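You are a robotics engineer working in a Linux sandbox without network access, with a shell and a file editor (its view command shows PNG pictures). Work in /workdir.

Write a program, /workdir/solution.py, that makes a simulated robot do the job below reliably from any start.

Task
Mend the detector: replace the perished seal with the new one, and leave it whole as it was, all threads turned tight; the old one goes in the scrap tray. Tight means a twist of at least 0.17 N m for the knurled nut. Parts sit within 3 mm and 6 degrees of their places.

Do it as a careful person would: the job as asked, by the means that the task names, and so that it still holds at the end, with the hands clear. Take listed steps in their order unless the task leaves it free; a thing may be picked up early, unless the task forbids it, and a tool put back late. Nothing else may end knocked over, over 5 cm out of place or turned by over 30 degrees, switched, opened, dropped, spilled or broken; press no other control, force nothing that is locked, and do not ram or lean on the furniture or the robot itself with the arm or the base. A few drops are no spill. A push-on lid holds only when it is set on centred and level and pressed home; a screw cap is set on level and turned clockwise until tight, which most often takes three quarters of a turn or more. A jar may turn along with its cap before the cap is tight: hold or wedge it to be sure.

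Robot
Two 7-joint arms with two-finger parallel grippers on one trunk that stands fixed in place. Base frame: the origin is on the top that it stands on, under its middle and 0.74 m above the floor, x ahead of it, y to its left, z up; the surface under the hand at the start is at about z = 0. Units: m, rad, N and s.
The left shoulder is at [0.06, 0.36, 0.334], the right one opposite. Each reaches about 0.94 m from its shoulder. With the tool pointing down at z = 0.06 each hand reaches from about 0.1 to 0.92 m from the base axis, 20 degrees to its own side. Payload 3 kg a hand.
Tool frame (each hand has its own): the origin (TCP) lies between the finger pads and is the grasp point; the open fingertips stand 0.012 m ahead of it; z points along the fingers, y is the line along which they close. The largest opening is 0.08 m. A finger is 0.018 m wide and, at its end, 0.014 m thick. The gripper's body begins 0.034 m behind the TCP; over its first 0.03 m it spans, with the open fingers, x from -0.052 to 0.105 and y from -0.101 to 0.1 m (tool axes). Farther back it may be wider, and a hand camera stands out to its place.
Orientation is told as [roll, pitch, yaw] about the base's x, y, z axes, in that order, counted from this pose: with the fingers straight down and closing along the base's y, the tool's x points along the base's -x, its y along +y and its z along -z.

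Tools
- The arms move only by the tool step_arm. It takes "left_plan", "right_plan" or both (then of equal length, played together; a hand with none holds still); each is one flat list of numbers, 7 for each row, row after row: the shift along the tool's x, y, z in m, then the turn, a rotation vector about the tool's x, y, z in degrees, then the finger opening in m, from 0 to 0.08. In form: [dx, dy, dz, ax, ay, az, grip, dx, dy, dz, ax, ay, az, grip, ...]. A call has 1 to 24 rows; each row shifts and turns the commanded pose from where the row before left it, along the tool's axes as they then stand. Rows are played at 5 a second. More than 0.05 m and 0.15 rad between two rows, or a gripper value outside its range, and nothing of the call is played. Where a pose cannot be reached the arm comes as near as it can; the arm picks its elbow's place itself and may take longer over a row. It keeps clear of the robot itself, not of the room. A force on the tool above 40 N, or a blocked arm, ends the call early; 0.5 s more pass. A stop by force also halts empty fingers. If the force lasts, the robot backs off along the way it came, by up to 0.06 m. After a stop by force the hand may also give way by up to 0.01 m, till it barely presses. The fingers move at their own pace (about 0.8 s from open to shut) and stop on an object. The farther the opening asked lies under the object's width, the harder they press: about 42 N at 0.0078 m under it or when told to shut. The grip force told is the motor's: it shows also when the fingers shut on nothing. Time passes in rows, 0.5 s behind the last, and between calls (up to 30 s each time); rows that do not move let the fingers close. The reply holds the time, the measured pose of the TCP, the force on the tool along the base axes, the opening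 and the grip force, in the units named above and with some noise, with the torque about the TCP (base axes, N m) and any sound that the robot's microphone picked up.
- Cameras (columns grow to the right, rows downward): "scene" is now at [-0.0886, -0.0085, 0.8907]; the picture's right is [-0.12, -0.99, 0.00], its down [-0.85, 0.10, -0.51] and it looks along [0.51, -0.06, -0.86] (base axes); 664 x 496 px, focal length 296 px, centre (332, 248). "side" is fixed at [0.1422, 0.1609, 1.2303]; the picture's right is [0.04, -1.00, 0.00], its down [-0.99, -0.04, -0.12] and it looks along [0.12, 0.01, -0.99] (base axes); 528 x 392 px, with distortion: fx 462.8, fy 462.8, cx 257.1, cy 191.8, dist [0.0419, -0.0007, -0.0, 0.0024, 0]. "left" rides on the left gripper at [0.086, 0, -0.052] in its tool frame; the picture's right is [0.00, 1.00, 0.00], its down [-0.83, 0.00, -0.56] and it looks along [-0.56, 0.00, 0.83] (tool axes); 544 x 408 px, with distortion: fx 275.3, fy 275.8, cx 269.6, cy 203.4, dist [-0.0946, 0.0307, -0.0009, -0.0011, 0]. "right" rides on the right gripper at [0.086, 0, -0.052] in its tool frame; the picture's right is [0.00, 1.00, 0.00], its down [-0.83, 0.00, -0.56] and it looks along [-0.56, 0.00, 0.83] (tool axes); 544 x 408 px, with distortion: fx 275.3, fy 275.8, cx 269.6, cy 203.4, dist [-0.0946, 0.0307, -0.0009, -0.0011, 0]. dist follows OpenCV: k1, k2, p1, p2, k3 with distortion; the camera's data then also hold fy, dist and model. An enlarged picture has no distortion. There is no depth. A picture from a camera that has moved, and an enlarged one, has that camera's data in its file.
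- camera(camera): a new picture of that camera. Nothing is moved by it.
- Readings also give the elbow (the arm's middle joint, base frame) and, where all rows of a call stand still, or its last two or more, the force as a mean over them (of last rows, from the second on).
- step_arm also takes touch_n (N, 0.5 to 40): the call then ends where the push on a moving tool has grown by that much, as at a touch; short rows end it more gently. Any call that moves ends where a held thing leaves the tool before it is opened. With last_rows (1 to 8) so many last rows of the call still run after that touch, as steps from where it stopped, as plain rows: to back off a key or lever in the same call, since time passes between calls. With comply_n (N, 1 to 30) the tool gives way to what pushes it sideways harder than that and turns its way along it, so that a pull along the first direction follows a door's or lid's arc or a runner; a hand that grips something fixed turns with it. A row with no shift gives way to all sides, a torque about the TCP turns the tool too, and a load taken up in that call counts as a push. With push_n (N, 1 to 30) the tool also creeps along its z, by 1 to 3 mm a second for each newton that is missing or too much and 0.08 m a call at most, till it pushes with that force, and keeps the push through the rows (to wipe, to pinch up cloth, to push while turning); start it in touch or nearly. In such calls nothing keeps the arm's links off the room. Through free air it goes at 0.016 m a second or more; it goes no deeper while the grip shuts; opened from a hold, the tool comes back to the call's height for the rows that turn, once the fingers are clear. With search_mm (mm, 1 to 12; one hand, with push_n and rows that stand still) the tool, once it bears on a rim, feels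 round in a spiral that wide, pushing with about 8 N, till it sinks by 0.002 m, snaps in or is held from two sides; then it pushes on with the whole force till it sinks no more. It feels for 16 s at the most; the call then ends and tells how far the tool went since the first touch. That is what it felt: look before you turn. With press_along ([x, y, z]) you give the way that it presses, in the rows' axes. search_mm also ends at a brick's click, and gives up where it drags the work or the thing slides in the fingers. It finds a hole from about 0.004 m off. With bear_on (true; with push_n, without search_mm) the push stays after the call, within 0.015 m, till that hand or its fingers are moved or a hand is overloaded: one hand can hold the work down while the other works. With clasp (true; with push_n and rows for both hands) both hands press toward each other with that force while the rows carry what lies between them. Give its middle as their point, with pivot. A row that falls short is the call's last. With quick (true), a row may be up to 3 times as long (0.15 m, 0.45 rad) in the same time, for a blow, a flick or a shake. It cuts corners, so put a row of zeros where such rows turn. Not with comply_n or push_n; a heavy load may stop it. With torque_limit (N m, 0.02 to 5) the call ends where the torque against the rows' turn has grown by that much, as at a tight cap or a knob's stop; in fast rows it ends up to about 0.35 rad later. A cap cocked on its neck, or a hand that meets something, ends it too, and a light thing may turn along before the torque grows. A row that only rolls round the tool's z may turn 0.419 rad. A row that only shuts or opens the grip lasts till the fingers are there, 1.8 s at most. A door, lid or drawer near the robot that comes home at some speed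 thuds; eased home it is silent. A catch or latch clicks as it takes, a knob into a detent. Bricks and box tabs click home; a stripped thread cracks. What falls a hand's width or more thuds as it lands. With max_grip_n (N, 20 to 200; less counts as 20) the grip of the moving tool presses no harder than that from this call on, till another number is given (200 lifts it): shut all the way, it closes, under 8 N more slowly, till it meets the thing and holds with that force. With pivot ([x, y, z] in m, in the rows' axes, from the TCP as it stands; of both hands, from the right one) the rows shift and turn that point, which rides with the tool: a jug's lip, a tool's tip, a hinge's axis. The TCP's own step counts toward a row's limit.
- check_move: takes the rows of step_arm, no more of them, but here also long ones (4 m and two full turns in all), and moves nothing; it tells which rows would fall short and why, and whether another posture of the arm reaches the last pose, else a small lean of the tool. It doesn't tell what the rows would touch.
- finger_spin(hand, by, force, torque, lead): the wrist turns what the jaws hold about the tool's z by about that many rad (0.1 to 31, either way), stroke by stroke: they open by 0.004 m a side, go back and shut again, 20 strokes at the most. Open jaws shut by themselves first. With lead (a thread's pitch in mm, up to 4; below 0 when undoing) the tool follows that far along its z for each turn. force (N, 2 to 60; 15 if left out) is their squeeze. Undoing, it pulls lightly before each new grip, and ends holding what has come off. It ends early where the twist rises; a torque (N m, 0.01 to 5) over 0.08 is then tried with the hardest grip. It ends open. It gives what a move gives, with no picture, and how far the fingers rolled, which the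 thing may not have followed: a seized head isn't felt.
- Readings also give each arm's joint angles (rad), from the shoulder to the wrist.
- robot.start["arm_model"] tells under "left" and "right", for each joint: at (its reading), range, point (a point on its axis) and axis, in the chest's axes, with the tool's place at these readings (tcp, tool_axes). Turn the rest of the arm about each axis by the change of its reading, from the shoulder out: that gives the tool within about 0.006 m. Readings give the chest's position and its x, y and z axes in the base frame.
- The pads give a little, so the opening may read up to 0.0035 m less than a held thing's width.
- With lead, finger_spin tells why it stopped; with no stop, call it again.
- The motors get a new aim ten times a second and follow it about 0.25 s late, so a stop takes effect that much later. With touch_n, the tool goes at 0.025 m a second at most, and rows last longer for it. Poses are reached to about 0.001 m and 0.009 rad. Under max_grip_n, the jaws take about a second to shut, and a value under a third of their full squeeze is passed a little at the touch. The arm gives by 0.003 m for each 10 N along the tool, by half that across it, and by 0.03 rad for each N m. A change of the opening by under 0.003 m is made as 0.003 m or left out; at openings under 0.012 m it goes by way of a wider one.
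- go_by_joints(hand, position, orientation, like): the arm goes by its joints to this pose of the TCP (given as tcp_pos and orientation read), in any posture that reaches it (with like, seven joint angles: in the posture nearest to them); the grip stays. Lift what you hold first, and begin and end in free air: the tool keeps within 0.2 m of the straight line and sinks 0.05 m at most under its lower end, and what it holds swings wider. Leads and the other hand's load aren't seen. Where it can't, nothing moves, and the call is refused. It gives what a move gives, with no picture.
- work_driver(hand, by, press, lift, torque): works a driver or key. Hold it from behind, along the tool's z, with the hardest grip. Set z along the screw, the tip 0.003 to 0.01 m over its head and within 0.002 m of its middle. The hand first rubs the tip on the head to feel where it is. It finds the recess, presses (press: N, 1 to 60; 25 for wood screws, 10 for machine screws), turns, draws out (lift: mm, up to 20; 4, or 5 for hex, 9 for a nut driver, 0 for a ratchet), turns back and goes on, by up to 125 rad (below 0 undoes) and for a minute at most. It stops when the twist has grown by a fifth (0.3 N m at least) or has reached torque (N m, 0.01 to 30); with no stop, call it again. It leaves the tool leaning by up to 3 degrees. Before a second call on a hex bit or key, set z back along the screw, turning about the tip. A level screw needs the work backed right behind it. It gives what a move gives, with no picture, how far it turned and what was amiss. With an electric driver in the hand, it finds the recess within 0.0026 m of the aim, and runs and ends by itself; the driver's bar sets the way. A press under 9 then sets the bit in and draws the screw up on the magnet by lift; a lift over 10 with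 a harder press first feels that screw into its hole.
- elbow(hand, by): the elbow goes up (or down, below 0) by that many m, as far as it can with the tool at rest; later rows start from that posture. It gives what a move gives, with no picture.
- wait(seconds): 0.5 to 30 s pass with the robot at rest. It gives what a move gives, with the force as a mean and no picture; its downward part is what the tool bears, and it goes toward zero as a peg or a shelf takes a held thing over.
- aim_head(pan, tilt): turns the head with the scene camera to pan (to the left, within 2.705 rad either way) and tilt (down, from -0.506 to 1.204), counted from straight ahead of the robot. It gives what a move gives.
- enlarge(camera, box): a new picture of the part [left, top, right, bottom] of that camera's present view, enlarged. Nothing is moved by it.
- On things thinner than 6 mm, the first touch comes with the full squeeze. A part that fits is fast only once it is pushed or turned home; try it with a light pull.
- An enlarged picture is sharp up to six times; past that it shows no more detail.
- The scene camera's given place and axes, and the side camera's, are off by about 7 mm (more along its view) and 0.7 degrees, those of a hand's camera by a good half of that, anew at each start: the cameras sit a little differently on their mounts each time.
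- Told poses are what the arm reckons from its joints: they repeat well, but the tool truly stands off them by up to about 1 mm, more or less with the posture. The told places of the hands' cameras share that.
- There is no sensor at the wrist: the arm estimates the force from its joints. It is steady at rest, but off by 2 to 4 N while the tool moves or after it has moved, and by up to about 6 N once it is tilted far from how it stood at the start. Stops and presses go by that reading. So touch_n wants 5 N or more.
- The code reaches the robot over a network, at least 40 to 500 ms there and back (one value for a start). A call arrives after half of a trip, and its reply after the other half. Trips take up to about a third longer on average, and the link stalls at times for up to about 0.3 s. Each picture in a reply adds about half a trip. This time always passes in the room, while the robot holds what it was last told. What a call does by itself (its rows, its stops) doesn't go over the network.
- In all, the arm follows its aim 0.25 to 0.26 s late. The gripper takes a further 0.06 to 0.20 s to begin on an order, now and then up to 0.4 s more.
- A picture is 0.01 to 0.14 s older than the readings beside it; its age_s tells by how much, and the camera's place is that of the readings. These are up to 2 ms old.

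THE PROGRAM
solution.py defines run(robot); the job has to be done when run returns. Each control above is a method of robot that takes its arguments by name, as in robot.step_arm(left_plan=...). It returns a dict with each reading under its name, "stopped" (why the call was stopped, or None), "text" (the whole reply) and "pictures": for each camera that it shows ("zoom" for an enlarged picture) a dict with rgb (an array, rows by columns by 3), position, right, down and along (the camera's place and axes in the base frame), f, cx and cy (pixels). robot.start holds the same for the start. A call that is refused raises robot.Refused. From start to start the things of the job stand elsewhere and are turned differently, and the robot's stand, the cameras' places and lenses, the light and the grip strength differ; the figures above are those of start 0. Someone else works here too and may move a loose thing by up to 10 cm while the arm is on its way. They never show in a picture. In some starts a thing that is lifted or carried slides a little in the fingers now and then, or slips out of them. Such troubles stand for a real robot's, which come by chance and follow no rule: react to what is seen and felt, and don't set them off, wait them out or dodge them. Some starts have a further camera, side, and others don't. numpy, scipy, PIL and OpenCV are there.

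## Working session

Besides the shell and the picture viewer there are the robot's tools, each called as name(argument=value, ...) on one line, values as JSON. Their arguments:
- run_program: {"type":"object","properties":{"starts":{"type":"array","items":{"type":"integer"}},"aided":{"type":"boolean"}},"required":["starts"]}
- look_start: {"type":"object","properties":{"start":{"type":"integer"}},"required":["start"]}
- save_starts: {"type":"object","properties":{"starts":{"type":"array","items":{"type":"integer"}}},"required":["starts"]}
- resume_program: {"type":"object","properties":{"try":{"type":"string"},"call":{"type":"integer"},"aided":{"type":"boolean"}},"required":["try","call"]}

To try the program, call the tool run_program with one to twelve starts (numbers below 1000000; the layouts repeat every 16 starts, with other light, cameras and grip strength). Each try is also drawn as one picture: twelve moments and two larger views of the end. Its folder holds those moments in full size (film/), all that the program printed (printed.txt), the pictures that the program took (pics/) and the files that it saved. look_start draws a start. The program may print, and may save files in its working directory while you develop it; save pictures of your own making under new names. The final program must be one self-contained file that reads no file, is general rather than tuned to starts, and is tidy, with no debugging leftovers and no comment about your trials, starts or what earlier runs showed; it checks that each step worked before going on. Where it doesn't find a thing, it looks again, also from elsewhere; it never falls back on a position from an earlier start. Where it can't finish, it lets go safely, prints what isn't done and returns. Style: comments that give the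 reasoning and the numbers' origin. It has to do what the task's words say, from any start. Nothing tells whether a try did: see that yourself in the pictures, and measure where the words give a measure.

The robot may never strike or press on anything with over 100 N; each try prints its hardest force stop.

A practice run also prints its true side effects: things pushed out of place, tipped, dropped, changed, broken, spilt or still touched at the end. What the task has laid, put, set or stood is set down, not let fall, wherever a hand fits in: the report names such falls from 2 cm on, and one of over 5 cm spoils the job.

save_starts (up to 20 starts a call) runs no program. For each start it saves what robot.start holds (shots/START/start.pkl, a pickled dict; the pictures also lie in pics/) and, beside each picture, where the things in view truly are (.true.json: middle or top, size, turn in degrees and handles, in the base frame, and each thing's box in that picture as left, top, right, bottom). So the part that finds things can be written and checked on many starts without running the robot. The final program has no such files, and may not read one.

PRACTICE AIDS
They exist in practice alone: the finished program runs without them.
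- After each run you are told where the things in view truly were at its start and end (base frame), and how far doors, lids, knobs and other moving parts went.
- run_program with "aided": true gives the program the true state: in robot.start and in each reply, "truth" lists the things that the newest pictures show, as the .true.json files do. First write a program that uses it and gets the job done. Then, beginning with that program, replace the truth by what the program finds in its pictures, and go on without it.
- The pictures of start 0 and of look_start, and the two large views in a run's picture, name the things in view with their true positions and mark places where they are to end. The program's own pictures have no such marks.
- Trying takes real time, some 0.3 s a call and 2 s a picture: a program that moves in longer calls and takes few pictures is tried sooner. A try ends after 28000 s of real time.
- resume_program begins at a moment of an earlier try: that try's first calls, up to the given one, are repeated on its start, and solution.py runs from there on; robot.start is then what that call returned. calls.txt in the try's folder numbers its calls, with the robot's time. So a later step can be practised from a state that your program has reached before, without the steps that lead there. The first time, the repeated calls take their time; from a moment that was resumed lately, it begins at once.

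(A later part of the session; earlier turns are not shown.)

```bash
cd /workdir && ls && ls dev runs | head -100 && cat dev/lib.py && cat mk.sh lg.sh && cat dev/e20.py
```

```text
dev
lg.sh
mk.sh
mont.py
pics
runs
shots
show_truth.py
solution.py
start0
dev:
e1.py
e10.py
e11.py
e12.py
e13.py
e14.py
e15.py
e16.py
e17.py
e18.py
e19.py
e2.py
e20.py
e3.py
e4.py
e5.py
e6.py
e7.py
e8.py
e9.py
kin.py
lay.py
lib.py
plan_plot.py
reach.py

runs:
002_start0
003_start0
004_start0
005_start0
006_start0
007_start0
008_start0
009_start0
010_start0
011_start0
012_start0
013_start0
014_start0
015_start0
016_start0
017_start0
018_start0
019_start0
020_start0
021_start0
022_start0
023_start0
024_start0
025_start0
027_start1
027_start10
027_start13
027_start14
027_start15
027_start2
027_start4
027_start5
027_start6
027_start7
027_start8
027_start9
028_start2
028_start6
028_start9
import numpy as np, json, pickle
from scipy.spatial.transform import Rotation as Rot
R0=np.diag([-1.,1,-1])
LOG=open('log.txt','w')
def log(*a):
    print(*a,file=LOG,flush=True)
def ori(a): return Rot.from_euler('xyz',a,degrees=True).as_matrix()@R0
def V(*a): return np.array(a,float)
np.set_printoptions(precision=4,suppress=True,linewidth=200)
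def f(v,k=1,d=1): return '['+' '.join(f'{x*k:.{d}f}' for x in v)+']'
class Arm:
    def __init__(s,robot,h,grip=0.08):
        s.robot=robot; s.h=h; s.r=robot.start; s.grip=grip
        if h+'_tcp_pos' not in s.r: s.r=robot.wait(seconds=0.5)
        s.sync()
    def meas(s):
        p=np.array(s.r[s.h+'_tcp_pos']); a=np.degrees(s.r[s.h+'_orientation'])
        sg=1 if s.h=='right' else -1
        az=np.degrees(np.arctan2(p[1]+sg*0.36,p[0]-0.06))
        g=az-sg*np.degrees(s.r[s.h+'_joint angles'][6])
        a[2]+=360*np.round((g-a[2])/360)
        return p,a
    def sync(s): s.p,s.a=s.meas()
    def rep(s,tag='',quiet=False):
        r=s.r;h=s.h
        extra=[l[:90] for l in r['text'].split('\n') if not any(l.startswith(k) for k in ('time_s','left_','right_','chest','head pan','left joints','right joints','stops so','stopped'))]
        p,a=s.meas()
        log(('. ' if quiet and not extra and not r['stopped'] else '')+f"{tag} t={r['time_s']} p={f(p,1000)} a={f(a)} e={f(p-s.p,1000)} F={f(r[h+'_force'])} M={f(r[h+'_moment'],1,2)} w={r[h+'_grip_width']*1000:.1f} gf={r[h+'_grip_force']} q={f(r[h+'_joint angles'],1,2)}", (r['stopped'] or '')[:95], extra or '')
    def rows(s,p,a,grip,step=0.04,astep=8):
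        n=int(max(np.linalg.norm(p-s.p)/step,np.linalg.norm(a-s.a)/astep))+1
        rows=[]
        for i in range(n):
            Ra=ori(s.a+(a-s.a)*i/n); Rb=ori(s.a+(a-s.a)*(i+1)/n)
            rows.append(list(Ra.T@(p-s.p)/n)+list(Rot.from_matrix(Ra.T@Rb).as_rotvec(degrees=True))+[grip])
        return rows
    def play(s,rows,**kw):
        for i in range(0,len(rows),24):
            s.r=s.robot.step_arm(**{s.h+'_plan':[float(x) for row in rows[i:i+24] for x in row]},**kw)
            if s.r['stopped'] or 'out of reach' in s.r['text']: break
    def check(s,kw):
        if 'out of reach' in s.r['text'] or (s.r['stopped'] and not ('touch_n' in kw or 'torque_limit' in kw)): raise SystemError('abort')
        if s.r['stopped']:
            if 'measured one' in s.r['stopped']: s.sync()
            else: s.p=s.meas()[0]
    def move(s,p=None,yaw=None,pitch=None,roll=None,grip=None,step=0.04,astep=8,hold=0,tag=None,**kw):
        p=s.p if p is None else np.array(p,float); a=s.a.copy()
        for i,v in enumerate((roll,pitch,yaw)):
            if v is not None: a[i]=v
        if grip is not None: s.grip=grip
        s.play(s.rows(p,a,s.grip,step,astep)+[[0]*6+[s.grip]]*hold,**kw)
        s.p,s.a=p,a
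        s.rep(tag or 'move',tag is None); s.check(kw)
        return s.r
    def by(s,d,**kw): return s.move(s.p+np.array(d),**kw)
    def jaws(s,w,**kw):
        s.grip=w; s.play([[0]*6+[w]],**kw); s.rep('jaws')
    def wait(s,t=0.5):
        s.r=s.robot.wait(seconds=t); s.rep('wait')
    def call(s,name,**kw):
        s.r=getattr(s.robot,name)(hand=s.h,**kw); s.rep(name); s.sync()
def truth(robot,cam='side',box=None,names=None):
    r=robot.camera(camera=cam) if box is None else robot.enlarge(camera=cam,box=box)
    o=[]
    for t in r.get('truth',[]):
        if (names is None and t['name'] not in('leaflet','scrap tray')) or (names and t['name'] in names): o.append(f"{t['name']} {f(t.get('centre'),1000,0)} y{t.get('yaw'):.0f} t{t.get('tilt')}")
    log('   T','; '.join(o))
    return r
def roll_rows(deg,w,per=24):
    n=int(np.ceil(abs(deg)/per))
    return [[0,0,0,0,0,-deg/n,w]]*n
def roll(A,deg,w,per=24,pre=None,post=None,tag='roll',**kw):
    rows=([[0]*6+[pre]] if pre is not None else [])+roll_rows(deg,w,per)+([[0]*6+[post]] if post is not None else [])
    A.play(rows,**kw); A.a=A.a+V(0,0,deg); A.grip=w if post is None else post
    A.rep(tag); A.check(kw)
    if A.r['stopped']: A.a[2]=A.meas()[1][2]
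def put(A,p,z0,opening,yaw=None,up=0.22):
    A.move(V(p[0],p[1],max(up,A.p[2])),yaw=yaw,roll=0,pitch=0)
    A.move(V(p[0],p[1],z0+0.006))
    A.move(V(p[0],p[1],z0-0.008),touch_n=5,step=0.0012,tag='touch')
    A.jaws(opening); A.move(V(p[0],p[1],up))
def proj(pic,P):
    d=np.array(P)-pic['position']; x=d@pic['right']/(d@pic['along']); y=d@pic['down']/(d@pic['along'])
    k=pic.get('dist',np.zeros(5)); r2=x*x+y*y; g=1+k[0]*r2+k[1]*r2*r2
    return pic['cx']+pic['f']*x*g, pic['cy']+pic.get('fy',pic['f'])*y*g
def zoom(robot,cam,P,size,names=()):
    pic=robot.camera(camera=cam)['pictures'][cam]
    u,v=proj(pic,P); h=size/2*pic['f']/np.linalg.norm(P-pic['position']); H,W=pic['rgb'].shape[:2]; w=h*W/H
    u=np.clip(u,w,W-w); v=np.clip(v,h,H-h)
    return truth(robot,cam,[int(u-w),int(v-h),int(u+w),int(v+h)],names=names)
#!/bin/bash
cat /workdir/dev/lib.py "$1" > /workdir/solution.py
#!/bin/bash
cd /workdir; date +%T; R=$(ls -d runs/* | tail -1); echo $R; ls $R/pics | grep png | tr '\n' ' '; echo; tail -1 $R/calls.txt; cat $R/log.txt | grep -Ev '^\. ' | if [ -z "$1" ]; then sed 's/ q=\[[^]]*\]//'; else cat; fi | head -60
import re
def fk(start,h,q):
    m=start['arm_model'][h]; R=np.eye(3); t=np.zeros(3)
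    for i in range(7):
        a=np.array(m['axis'][i]);a/=np.linalg.norm(a); p=np.array(m['point'][i])
        Ri=Rot.from_rotvec(a*(q[i]-m['at'][i])).as_matrix()
        t=t+R@(p-Ri@p); R=R@Ri
    return R@np.array(m['tcp'])+t+np.array(start['chest position']),R@np.array(m['tool_axes']).T
def run(robot):
    A=Arm(robot,'right',0.03); L=Arm(robot,'left')
    T={t['name']:t for t in robot.start['truth']}
    C=V(*T['vent head']['centre'][:2],0); psi=T['vent head']['yaw']%180
    u=V(np.cos(np.radians(psi)),np.sin(np.radians(psi)),0)
    def chk(way,grip=0.03):
        p,a=A.meas(); rows=[]
        for P,a2 in way:
            Ra,Rb=ori(a),ori(a2)
            rows+=list(Ra.T@(P-p))+list(Rot.from_matrix(Ra.T@Rb).as_rotvec(degrees=True))+[grip]; p,a=P,V(*a2)
        t=robot.check_move(right_plan=[float(x) for x in rows])['text']
        m=re.search(r'short: rows? (\d+)',t)
        return (int(m.group(1)),t[29:130]) if m else (None,'')
    A.move(V(0.33,0.0,0.30),yaw=60)
    az=np.arctan2(C[1]-0.36,C[0]-0.06)
    for name,q in (('back',[-(az+np.pi),0.1,az+np.pi-0.55,1.8,0,1.3,0]),('front',[-az,-0.25,az-0.55,1.8,0,1.3,0])):
        p,R=fk(robot.start,'left',q)
        e=Rot.from_matrix(R@R0).as_euler('xyz')
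        log(name,np.round(q,2),p,e)
        try:
            L.r=robot.go_by_joints(hand='left',position=[float(x) for x in p],orientation=[float(x) for x in e],like=[float(x) for x in q]); L.rep('park')
        except robot.Refused as x: log('refused',x)
        robot.camera(camera='scene')
        for nm,P in (('near',C-0.041*u+V(0,0,0.171)),('far',C+0.041*u+V(0,0,0.171)),('mid73',C+V(0,0,0.072)),('mid215',C+V(0,0,0.215)),('mid31',C+V(0,0,0.30))):
            out=[]
            for sg in (-1,1):
                way=[(V(P[0],P[1],0.23),(0,0,psi)),(P,(0,0,psi))]+[(P,(0,0,psi+sg*10*k)) for k in range(1,12)]
                k,t=chk(way); out.append('ok' if k is None else f'{psi+sg*10*(k-2)}({k}) {t}')
            log('  ',nm,out)
        for D in (psi+38,psi-38):
            d=V(np.cos(np.radians(D)),np.sin(np.radians(D)),0); P=C-0.012*d
            way=[(V(0.33,0.0,0.30),(0,0,(60+D-180)/2)),(V(0.33,0.0,0.30),(0,0,D-180)),(V(0.33,0.0,0.30),(0,40,D-180)),(P+V(0,0,0.21),(0,74,D-180)),(P+V(0,0,0.12),(0,74,D-180)),(P+V(0,0,0.054),(0,74,D-180))]
            log('   B',D,chk(way,0.066))
```

View /workdir/start0/pics/000_scene.png

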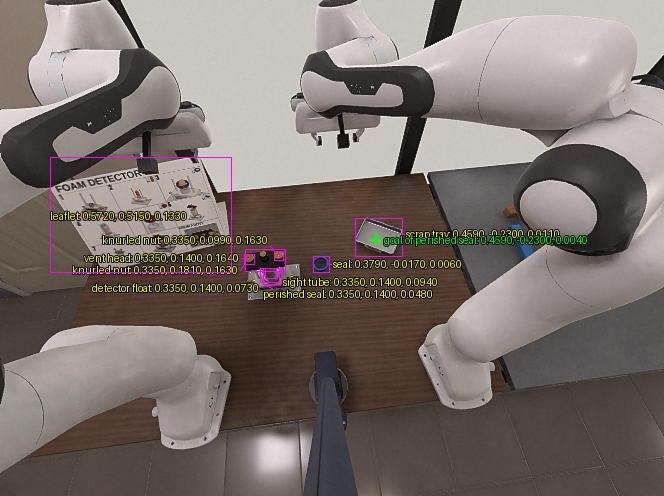

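```bash
cd /workdir && for n in 12 13 14 15 16 17 18 19; do echo "=== e$n"; cat dev/e$n.py; done; cat dev/kin.py; cat mont.py
```

```text
=== e12
def run(robot):
    A=Arm(robot,'right',0.036)
    C=V(0.335,0.14,0); N=['perished seal','seal','detector float']; B=[130,200,410,408]
    A.by([0,0,0.02])
    T=V(0.459,-0.23,0)
    A.move(T+V(-0.01,0,0.16),yaw=-120,pitch=45,roll=0,step=0.025,tag='over')
    truth(robot,'right',names=N)
    A.move(T+V(-0.01,0,0.06),step=0.02)
    A.move(T+V(-0.01,0,0.040),step=0.002,touch_n=6,tag='down')
    truth(robot,'right',names=N)
    A.move(T+V(-0.01,0,0.032),step=0.002,touch_n=6,tag='down')
    truth(robot,'right',names=N)
    A.jaws(0.066)
    A.by([0,0,0.1])
    truth(robot,'right',names=N)
    c=V(0.379,-0.017,0)
    A.move(c+V(0,0,0.15),pitch=0,roll=0,yaw=60)
    A.move(c+V(0,0,0.03),step=0.03)
    A.move(c+V(0,0,0.0145),step=0.004)
    A.move(grip=0.039,hold=5,tag='grip')
    A.move(c+V(0,0,0.2),step=0.02,tag='up')
    truth(robot,'right',names=N,box=B)
    A.move(C+V(0,0,0.2),yaw=53,tag='over')
    A.move(C+V(0,0,0.125),step=0.01,tag='down')
    truth(robot,'right',names=N,box=B)
    for z in (0.112,0.104,0.096,0.085,0.073):
        A.move(C+V(0,0,z),step=0.002,touch_n=6,tag='down')
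        truth(robot,'right',names=N,box=B)
    A.jaws(0.06)
    truth(robot,'right',names=N,box=B)
    A.move(C+V(0,0,0.2),step=0.02,tag='up')
    truth(robot,'right',names=N)
=== e13
def run(robot):
    A=Arm(robot,'right',0.07)
    C=V(0.335,0.14,0); N=['seal','sight tube','top gasket','vent head','detector float']; B=[130,200,410,408]
    c=V(0.171,-0.079,0)
    A.move(c+V(0,0,0.2),pitch=0,roll=0,yaw=90)
    A.move(c+V(0,0,0.11),step=0.03)
    A.move(c+V(0,0,0.0746),step=0.006,hold=1)
    A.jaws(0.045)
    A.move(c+V(0,0,0.26),step=0.02,tag='up')
    A.move(C+V(0,0,0.26),step=0.03,tag='over')
    A.move(C+V(0,0,0.19),step=0.02,hold=1,tag='down')
    truth(robot,'right',names=N)
    A.move(C+V(0,0,0.142),step=0.005,touch_n=6,tag='down')
    truth(robot,'right',names=N)
    for z in (0.135,0.131,0.129,0.127,0.125):
        A.move(C+V(0,0,z),step=0.001,hold=2,tag='down')
        truth(robot,'right',names=N,box=[130,100,410,308])
    A.move(C+V(0,0,0.1285),step=0.001)
    A.jaws(0.07)
    A.move(C+V(0,0,0.2),step=0.02,tag='up')
    truth(robot,'right',names=N)
    c=V(0.346,-0.13,0)
    A.move(c+V(0,0,0.2))
    A.move(c+V(0,0,0.04),step=0.03)
    truth(robot,'right',names=N)
    A.move(c+V(0,0,0.0145),step=0.005,hold=1)
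    A.jaws(0.044)
    A.move(c+V(0,0,0.21),step=0.02,tag='up')
    A.move(C+V(0,0,0.21),step=0.03,tag='over')
    A.move(C+V(0,0,0.19),step=0.01,hold=2,tag='down')
    truth(robot,'right',names=N)
    truth(robot,'right',names=N,box=[130,200,410,408])
    A.move(C+V(0,0,0.178),step=0.001,touch_n=5,tag='down')
    truth(robot,'right',names=N,box=[130,200,410,408])
    A.move(C+V(0,0,0.155),step=0.0015,touch_n=6,tag='down')
    A.wait()
    truth(robot,'right',names=N)
=== e14
def run(robot):
    A=Arm(robot,'right',0.044)
    C=V(0.335,0.14,0); N=['knurled nut','vent head']
    A.jaws(0.066)
    A.move(C+V(0,0,0.21),step=0.02,yaw=90)
    c=V(0.251,-0.111,0); S=V(0.335,0.099,0)
    A.move(c+V(0,0,0.21),grip=0.04)
    A.move(c+V(0,0,0.04),step=0.03)
    A.move(c+V(0,0,0.0165),step=0.005,hold=1)
    A.jaws(0.019)
    A.move(c+V(0,0,0.21),step=0.03,tag='up')
    A.move(S+V(0,0,0.21),yaw=145,tag='over')
    A.move(S+V(0,0,0.192),step=0.006,hold=2,tag='down')
    truth(robot,'right',names=N,box=[130,200,410,408])
    A.move(S+V(0,0,0.170),step=0.001,touch_n=5,tag='down')
    A.wait()
    truth(robot,'right',names=N,box=[130,200,410,408])
    z=A.p[2]
    for k in range(26):
        roll(A,-110,0.019,pre=0.019,torque_limit=0.3,tag=f'turn{k}')
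        st=A.r['stopped']
        A.wait()
        if k%4==0 or st: truth(robot,'right',names=N,box=[130,200,410,408])
        if st: break
        roll(A,110,0.029,pre=0.029,tag='back')
        A.p[2]-=0.0003; A.play([[0,0,0.0003,0,0,0,0.029]])
=== e15
def run(robot):
    A=Arm(robot,'right',0.019)
    C=V(0.335,0.14,0); N=['knurled nut','vent head']
    A.jaws(0.04)
    A.by([0,0,0.04],step=0.02)
    c=V(0.25,-0.05,0); S=V(0.335,0.181,0)
    A.move(c+V(0,0,0.21),grip=0.04,yaw=90,roll=0,pitch=0)
    A.move(c+V(0,0,0.04),step=0.03)
    A.move(c+V(0,0,0.0165),step=0.005,hold=1)
    A.jaws(0.019)
    A.move(c+V(0,0,0.21),step=0.03,tag='up')
    A.move(S+V(0,0,0.21),yaw=145,tag='over')
    A.move(S+V(0,0,0.192),step=0.006,hold=2,tag='down')
    A.move(S+V(0,0,0.170),step=0.001,touch_n=5,tag='down')
    truth(robot,'right',names=N,box=[130,200,410,408])
    for k in range(9):
        rows=([[0]*6+[0.019]]+roll_rows(-110,0.019)+[[0]*6+[0.029]]+roll_rows(110,0.029))*2
        rows[7][2]=rows[19][2]=0.0003; A.p[2]-=0.0006
        A.play(rows); A.rep('two')
    truth(robot,'right',names=N,box=[130,200,410,408])
    for k in range(6):
        A.jaws(0.019)
        for j in range(10):
            A.play(roll_rows(-11,0.019)+[[0]*6+[0.019]]*2); A.a[2]-=11; A.rep(f'step{k}.{j} yawerr={A.meas()[1][2]-A.a[2]:.2f}')
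            if abs(A.r['right_moment'][2])>0.4: 
                truth(robot,'right',names=N,box=[130,200,410,408]); return
        truth(robot,'right',names=N,box=[130,200,410,408])
        roll(A,110,0.029,pre=0.029,tag='back')
=== e16
def run(robot):
    A=Arm(robot,'right',0.019)
    C=V(0.335,0.14,0); N=['knurled nut','vent head']
    S=V(0.335,0.181,0)
    def strokes(n):
        for k in range(n):
            rows=[list(r) for r in ([[0]*6+[0.019]]+roll_rows(-110,0.019)+[[0]*6+[0.029]]+roll_rows(110,0.029))*2]
            rows[7][2]=rows[19][2]=0.0003; A.p[2]-=0.0006
            A.play(rows); A.rep('two')
    def fine(n):
      for k in range(n):
        A.jaws(0.015)
        for j in range(10):
            A.play(roll_rows(-11,0.015)+[[0]*6+[0.015]]*2); A.a[2]-=11; A.rep(f'step{k}.{j} yawerr={A.meas()[1][2]-A.a[2]:.2f}')
            if abs(A.r['right_moment'][2])>0.4: 
                truth(robot,'right',names=N,box=[130,200,410,408]); return
        truth(robot,'right',names=N,box=[130,200,410,408])
        roll(A,110,0.029,pre=0.029,tag='back')
    strokes(9)
    truth(robot,'right',names=N,box=[130,200,410,408])
    fine(5)
=== e17
def run(robot):
    A=Arm(robot,'right',0.029)
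    C=V(0.335,0.14,0); N=['knurled nut','vent head']
    for S in (V(0.335,0.181,0),V(0.335,0.099,0)):
        A.move(V(*A.p[:2],0.2),grip=0.036); A.move(S+V(0,0,0.2),yaw=130,roll=0,pitch=0); A.move(S+V(0,0,0.1715),step=0.01,hold=1)
        for lim,per in ((0.3,6),(0.4,6),(0.5,6),(0.7,6),(0.4,20),(0.6,20)):
            A.jaws(0.0)
            roll(A,-72,0.0,per=per,torque_limit=lim,tag=f'lim{lim},{per}')
            A.wait(); A.jaws(0.032); A.wait()
            truth(robot,'right',names=N,box=[130,200,410,408])
            A.move(S+V(0,0,0.1715),yaw=130,roll=0,pitch=0)
    A.move(V(*A.p[:2],0.22),grip=0.036)
=== e18
def run(robot):
    A=Arm(robot,'right',0.036)
    C=V(0.335,0.14,0); N=['knurled nut','vent head']
    S=V(0.335,0.099,0)
    for tq in (0.2,0.3,0.45):
        A.move(S+V(0,0,0.1715),yaw=105,roll=0,pitch=0,step=0.02,hold=1,grip=0.032)
        A.call('finger_spin',by=0.6,force=40,torque=tq,lead=1)
        log(A.r['text'][:1500])
        truth(robot,'right',names=N,box=[130,200,410,408])
    A.move(S+V(0,0,0.1715),yaw=130,roll=0,pitch=0,step=0.02,hold=1,grip=0.032)
    A.wait(); A.jaws(0); A.wait()
    for j in range(18):
        A.play(roll_rows(-2.5,0)); A.a[2]-=2.5; A.rep(f'step{j} yawerr={A.meas()[1][2]-A.a[2]:.2f}')
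    A.jaws(0.032)
    A.move(V(*A.p[:2],0.22),grip=0.036)
=== e19
def run(robot):
    A=Arm(robot,'right',0.05); L=Arm(robot,'left')
    data={'start':robot.start,'v':[]}
    T={t['name']:t for t in robot.start['truth']}
    C=V(*T['vent head']['centre'][:2],0); psi=T['vent head']['yaw']%180
    def shot(tag,cam,box):
        r=robot.enlarge(camera=cam,box=box); data['v'].append((tag,r['pictures']['zoom'],r.get('truth'),{k:v for k,v in A.r.items() if k!='pictures'}))
    L.move(V(0.30,0.62,0.50))
    r=robot.aim_head(pan=0.05,tilt=1.1)
    log(r.keys(), r.get('pictures',{}).keys())
    shot('scene','scene',[150,110,514,386])
    log(robot.check_move(right_plan=[0.1,0,0,0,0,0,0.05, 0,0,0.3,0,0,90,0.05, 0.9,0,0,0,0,0,0.05]))
    log(robot.check_move(right_plan=[0.1,0,0,0,0,0,0.05]))
    A.move(C+V(0,0,0.31),yaw=psi-90,hold=1,tag='v'); shot('hi','right',[0,0,544,408]); shot('hiz','right',[170,100,370,250])
    A.move(C+V(0,0,0.215),hold=1,tag='v'); shot('lo','right',[120,140,420,365])
    A.move(yaw=psi,hold=1,tag='v'); shot('lo','right',[120,140,420,365])
    A.move(yaw=psi+90,hold=1,tag='v'); shot('lo','right',[120,140,420,365])
    A.move(C+V(0,0,0.31),hold=1,tag='v'); shot('hi','right',[0,0,544,408]); shot('hiz','right',[170,100,370,250])
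    pickle.dump(data,open('data.pkl','wb'))
import numpy as np, pickle
from scipy.spatial.transform import Rotation as Rot
d=pickle.load(open('/workdir/shots/0/start.pkl','rb'))
M=d['arm_model']; CH=np.array(d['chest position'])
R0=np.diag([-1.,1,-1])
def fk(h,q,full=False):
    m=M[h]; R=np.eye(3); t=np.zeros(3); pts=[];axs=[]
    for i in range(7):
        a=np.array(m['axis'][i]);a/=np.linalg.norm(a); p=np.array(m['point'][i])
        pts.append(R@p+t+CH); axs.append(R@a)
        Ri=Rot.from_rotvec(a*(q[i]-m['at'][i])).as_matrix()
        t=t+R@(p-Ri@p); R=R@Ri
    p=R@np.array(m['tcp'])+t+CH; Rt=R@np.array(m['tool_axes']).T
    return (p,Rt,np.array(pts),np.array(axs)) if full else (p,Rt)
def ik(h,p,R,q0,it=100,null=0.0):
    q=np.array(q0,float); rng=np.array(M[h]['range'])
    for _ in range(it):
        pc,Rc,pts,axs=fk(h,q,True)
        e=np.r_[p-pc,Rot.from_matrix(R@Rc.T).as_rotvec()*0.3]
        if np.abs(e).max()<1e-4: break
        J=np.vstack([np.cross(axs,pc-pts).T,axs.T*0.3])
        dq=J.T@np.linalg.solve(J@J.T+1e-4*np.eye(6),e)
        dq*=min(1,0.3/np.abs(dq).max())
        q=np.clip(q+dq,rng[:,0],rng[:,1])
    return q,np.abs(e).max()
def ori(r,p,y): return Rot.from_euler('xyz',[r,p,y],degrees=True).as_matrix()@R0
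if __name__=='__main__':
    print(fk('right',[0.716,0.211,0.314,2.271,-0.108,0.67,-0.459]))
    print(fk('right',[-0.08,0.459,1.126,2.238,-0.611,0.792,-3.442]))
import sys
from PIL import Image, ImageDraw
import os
def mont(files,out,cols=2,scale=1.0,rot=0,label=True):
    ims=[Image.open(f).convert('RGB') if isinstance(f,str) else f for f in files]
    if rot: ims=[i.rotate(rot) for i in ims]
    ims=[i.resize((int(i.width*scale),int(i.height*scale)),Image.LANCZOS) for i in ims]
    w=max(i.width for i in ims);h=max(i.height for i in ims)
    rows=(len(ims)+cols-1)//cols
    W=Image.new('RGB',(w*cols,h*rows))
    for k,i in enumerate(ims):
        if label and isinstance(files[k],str): ImageDraw.Draw(i).text((3,3),os.path.basename(files[k]),fill=(0,255,0))
        W.paste(i,((k%cols)*w,(k//cols)*h))
    W.save(out)
if __name__=='__main__':
    a=sys.argv[1:]
    mont(a[4:],a[0],int(a[1]),float(a[2]),int(a[3]))
```

```bash
cd /workdir && ls runs/027_start1 runs/027_start1/pics; python3 -c "
import pickle
d=pickle.load(open('runs/027_start1/data.pkl','rb'))
print(d['start'].keys())
for t in d['start']['truth']: print(t)
for tag,pic,tr,r in d['v']:
    print(tag,{k:(v.shape if k=='rgb' else v) for k,v in pic.items()})
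print(d['start']['arm_model']['right'])
"
```

```text
runs/027_start1:
calls.txt
data.pkl
film
film.png
log.txt
pics
printed.txt
solution.py

runs/027_start1/pics:
000_left.json
000_left.png
000_right.json
000_right.png
000_scene.json
000_scene.png
000_side.json
000_side.png
003_zoom.json
003_zoom.png
008_zoom.json
008_zoom.png
009_zoom.json
009_zoom.png
012_zoom.json
012_zoom.png
014_zoom.json
014_zoom.png
017_zoom.json
017_zoom.png
019_zoom.json
019_zoom.png
020_zoom.json
020_zoom.png
dict_keys(['stopped', 'text', 'time_s', 'left_tcp_pos', 'left_orientation', 'left_force', 'left_moment', 'left_grip_width', 'left_grip_force', 'left_joint angles', 'left_elbow', 'right_tcp_pos', 'right_orientation', 'right_force', 'right_moment', 'right_grip_width', 'right_grip_force', 'right_joint angles', 'right_elbow', 'chest position', 'chest axes', 'head pan, tilt', 'truth', 'pictures', 'arm_model'])
{'name': 'detector float', 'centre': [0.235, 0.14, 0.073], 'size': [0.03, 0.03, 0.062], 'yaw': -90.0, 'tilt': 0, 'foot_top_z': [0.042, 0.104]}
{'name': 'seal', 'centre': [0.188, -0.008, 0.006], 'size': [0.054, 0.054, 0.012], 'yaw': 86.0, 'tilt': 0, 'foot_top_z': [0.0, 0.012]}
{'name': 'sight tube', 'centre': [0.235, 0.14, 0.094], 'size': [0.05, 0.05, 0.08], 'yaw': -90.0, 'tilt': 0, 'foot_top_z': [0.054, 0.134]}
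{'name': 'vent head', 'centre': [0.235, 0.14, 0.164], 'size': [0.108, 0.052, 0.042], 'yaw': -90.0, 'tilt': 0, 'foot_top_z': [0.143, 0.185]}
{'name': 'knurled nut', 'centre': [0.235, 0.181, 0.163], 'size': [0.025, 0.025, 0.016], 'yaw': -90.0, 'tilt': 0, 'foot_top_z': [0.155, 0.171]}
{'name': 'knurled nut', 'centre': [0.235, 0.099, 0.163], 'size': [0.025, 0.025, 0.016], 'yaw': -90.0, 'tilt': 0, 'foot_top_z': [0.155, 0.171]}
{'name': 'perished seal', 'centre': [0.235, 0.14, 0.048], 'size': [0.054, 0.054, 0.012], 'yaw': -90.0, 'tilt': 0, 'foot_top_z': [0.042, 0.054]}
{'name': 'scrap tray', 'top': [0.252, -0.234, 0.004], 'size': [0.134, 0.104], 'yaw': -127.0}
{'name': 'leaflet', 'centre': [0.501, 0.371, 0.133], 'size': [0.42, 0.193, 0.265], 'yaw': -82.0, 'tilt': 0, 'foot_top_z': [0.0, 0.265]}
scene {'position': array([-0.0933,  0.0034,  0.886 ]), 'right': array([ 0.0509, -0.9987,  0.    ]), 'down': array([-0.8896, -0.0453, -0.4545]), 'along': array([ 0.4539,  0.0231, -0.8908]), 'f': 566.3, 'cx': 332.0, 'cy': 248.0, 'age_s': 0.043, 'rgb': (496, 664, 3)}
hi {'position': array([0.1473, 0.1412, 0.3624]), 'right': array([-0.0012,  1.    ,  0.0012]), 'down': array([8.277e-01, 3.000e-04, 5.612e-01]), 'along': array([ 0.5612,  0.0016, -0.8277]), 'f': 255.3, 'cx': 268.4, 'cy': 203.4, 'age_s': 0.03, 'rgb': (410, 544, 3)}
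hiz {'position': array([0.1474, 0.1411, 0.3625]), 'right': array([-9.0e-04,  1.0e+00,  1.2e-03]), 'down': array([8.278e-01, 1.000e-04, 5.611e-01]), 'along': array([ 0.5611,  0.0015, -0.8278]), 'f': 730.7, 'cx': 270.4, 'cy': 282.2, 'age_s': 0.034, 'rgb': (410, 544, 3)}
lo {'position': array([0.1471, 0.1417, 0.2671]), 'right': array([-6.0e-04,  1.0e+00,  1.2e-03]), 'down': array([ 8.278e-01, -3.000e-04,  5.610e-01]), 'along': array([ 0.561 ,  0.0013, -0.8278]), 'f': 472.6, 'cx': 270.3, 'cy': 114.1, 'age_s': 0.029, 'rgb': (410, 544, 3)}
lo {'position': array([0.2336, 0.0544, 0.2667]), 'right': array([-1.    , -0.002 ,  0.0034]), 'down': array([3.000e-04, 8.268e-01, 5.625e-01]), 'along': array([-0.004 ,  0.5625, -0.8268]), 'f': 472.6, 'cx': 270.3, 'cy': 114.1, 'age_s': 0.021, 'rgb': (410, 544, 3)}
lo {'position': array([0.3198, 0.1417, 0.2671]), 'right': array([ 3.2e-03, -1.0e+00,  6.0e-04]), 'down': array([-0.8279, -0.0024,  0.5609]), 'along': array([-0.5609, -0.0023, -0.828 ]), 'f': 472.6, 'cx': 270.3, 'cy': 114.1, 'age_s': 0.044, 'rgb': (410, 544, 3)}
hi {'position': array([0.3198, 0.1411, 0.3625]), 'right': array([ 2.6e-03, -1.0e+00,  7.0e-04]), 'down': array([-0.828 , -0.0017,  0.5608]), 'along': array([-0.5608, -0.002 , -0.828 ]), 'f': 255.3, 'cx': 268.4, 'cy': 203.4, 'age_s': 0.036, 'rgb': (410, 544, 3)}
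hiz {'position': array([0.3198, 0.1411, 0.3624]), 'right': array([ 2.5e-03, -1.0e+00,  6.0e-04]), 'down': array([-0.8279, -0.0017,  0.5608]), 'along': array([-0.5608, -0.0018, -0.8279]), 'f': 730.7, 'cx': 270.4, 'cy': 282.2, 'age_s': 0.033, 'rgb': (410, 544, 3)}
{'at': [0.40823, 0.03648, 0.09303, 2.00783, -0.00314, 1.09711, 0.5037], 'range': [[-2.86234, 2.86234], [-1.72788, 1.72788], [-2.86234, 2.86234], [0.10472, 3.03687], [-2.86234, 2.86234], [-0.57596, 3.12414], [-3.64774, 2.07694]], 'point': [[0.06, -0.36, 0.0], [0.06, -0.36, 0.0], [0.0706, -0.3554, 0.3158], [0.1429, -0.3158, 0.3128], [0.4755, -0.1333, 0.2112], [0.4755, -0.1333, 0.2112], [0.5526, -0.0908, 0.1042]], 'axis': [[0.0, 0.0, 1.0], [-0.3969, 0.9179, 0.0], [0.0335, 0.0145, 0.9993], [-0.4804, 0.8771, 0.0034], [0.7798, 0.4289, -0.456], [-0.4816, 0.8764, 0.0006], [0.0, 0.0007, -1.0]], 'slides': [False, False, False, False, False, False, False], 'tcp': [0.5526, -0.0907, 0.0042], 'tool_axes': [[-1.0, 0.0012, 0.0], [0.0012, 1.0, 0.0007], [0.0, 0.0007, -1.0]]}
```

```bash
cd /workdir && python3 mont.py /tmp/m1.png 3 1 0 runs/027_start1/pics/003_zoom.png runs/027_start1/pics/008_zoom.png runs/027_start1/pics/009_zoom.png runs/027_start1/pics/012_zoom.png runs/027_start1/pics/014_zoom.png runs/027_start1/pics/017_zoom.png; ls runs/009_start0/pics | grep png | tr '\n' ' '; for r in 018 019 020 021 022; do ls runs/${r}_start0/pics | grep png | tr '\n' ' '; echo; done
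```

```text
138_right.png 143_right.png 146_right.png 153_right.png 155_right.png 156_zoom.png 159_right.png 160_zoom.png 161_scene.png 162_zoom.png 164_right.png 165_zoom.png 197_right.png 208_right.png 211_right.png 214_zoom.png 217_zoom.png 220_zoom.png 224_zoom.png 
225_zoom.png 228_right.png 231_right.png 233_right.png 236_right.png 243_zoom.png 246_zoom.png 248_zoom.png 250_zoom.png 252_zoom.png 255_zoom.png 257_zoom.png 259_zoom.png 261_right.png 
270_right.png 273_right.png 275_zoom.png 277_zoom.png 279_zoom.png 281_zoom.png 283_zoom.png 287_right.png 290_right.png 297_right.png 298_zoom.png 300_zoom.png 303_right.png 
315_zoom.png 318_zoom.png 321_zoom.png 339_zoom.png 357_zoom.png 375_zoom.png 393_zoom.png 410_zoom.png 428_zoom.png 
410_zoom.png 422_zoom.png 434_zoom.png 447_zoom.png 461_zoom.png 474_zoom.png 488_zoom.png 501_zoom.png 
```

View /tmp/m1.png

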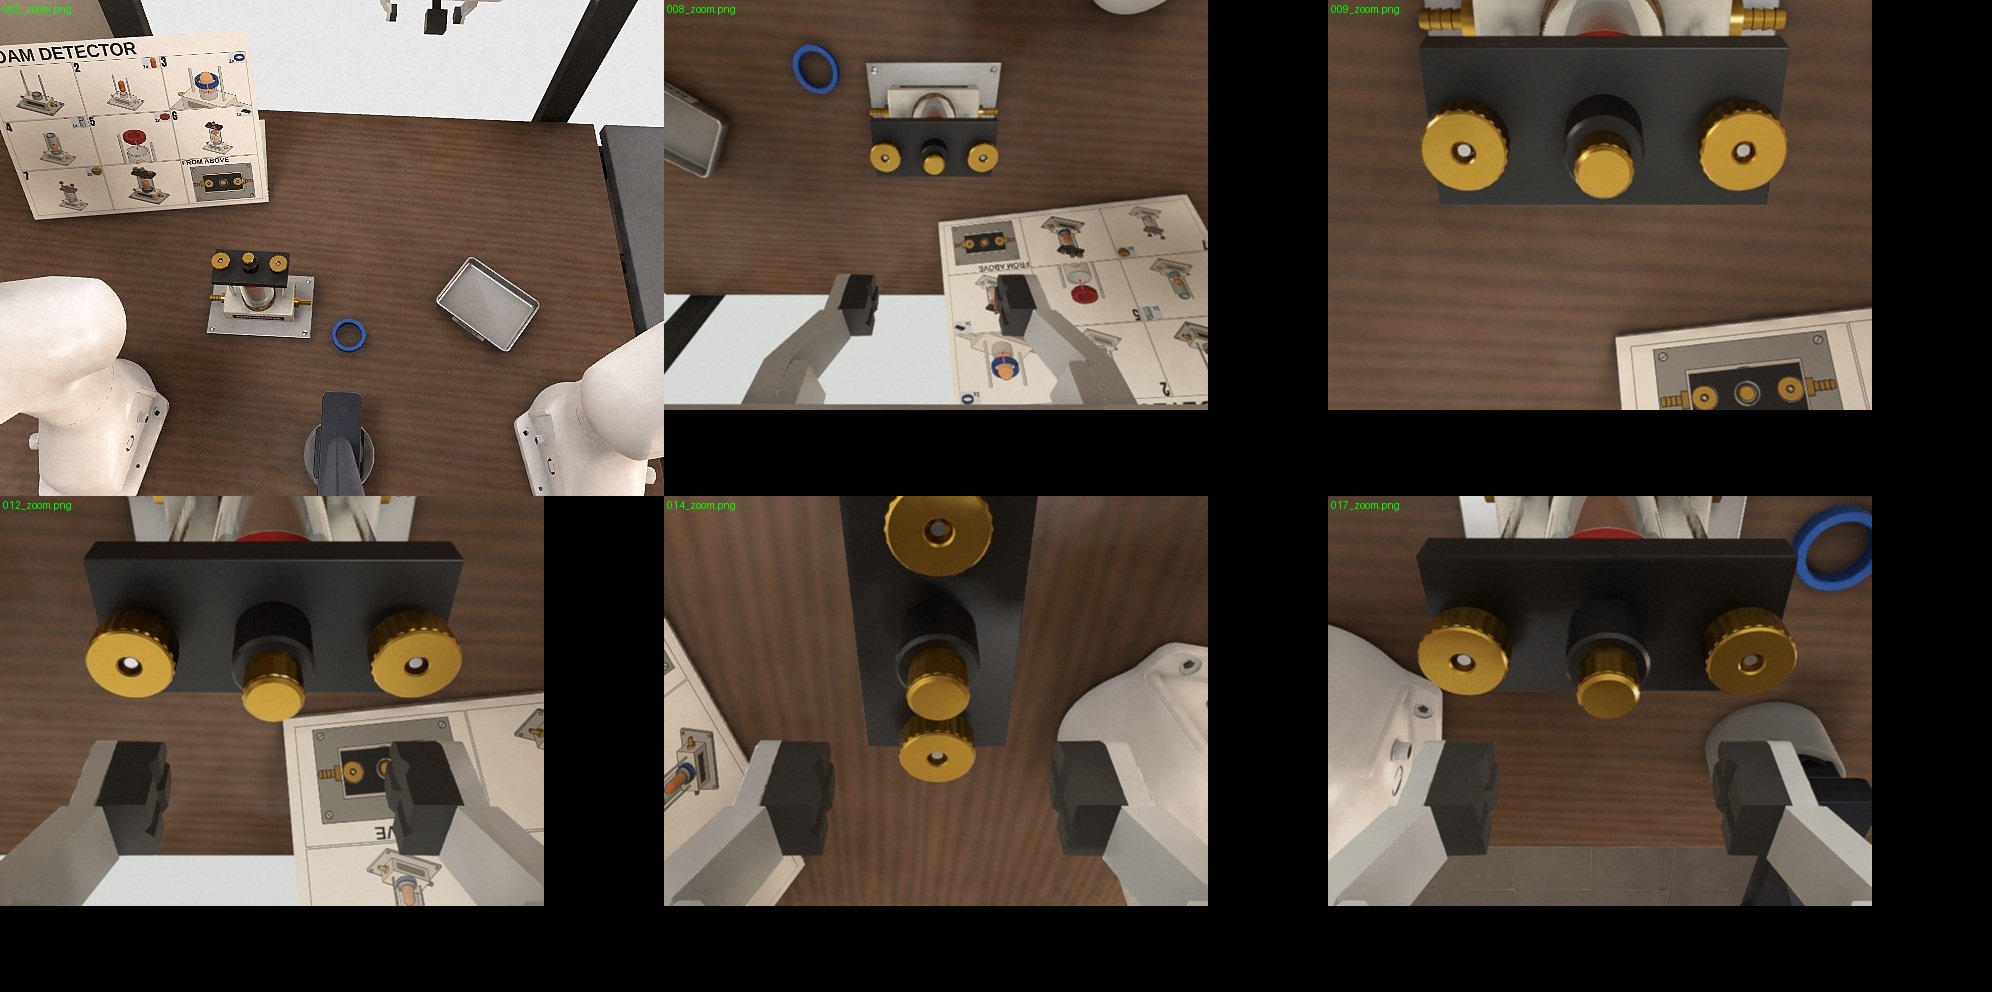

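```bash
cd /workdir && python3 mont.py /tmp/m2.png 4 0.85 0 runs/019_start0/pics/{228_right,231_right,233_right,236_right,243_zoom,246_zoom,250_zoom,259_zoom,261_right}.png runs/020_start0/pics/{270_right,273_right,275_zoom,283_zoom,287_right,290_right,297_right}.png; python3 mont.py /tmp/m3.png 4 0.85 0 runs/020_start0/pics/{298_zoom,300_zoom,303_right}.png runs/021_start0/pics/{315_zoom,318_zoom,321_zoom,428_zoom}.png runs/018_start0/pics/{197_right,208_right,211_right,214_zoom,217_zoom,220_zoom,224_zoom}.png runs/009_start0/pics/{138_right,143_right}.png
```

```text
(no output)
```

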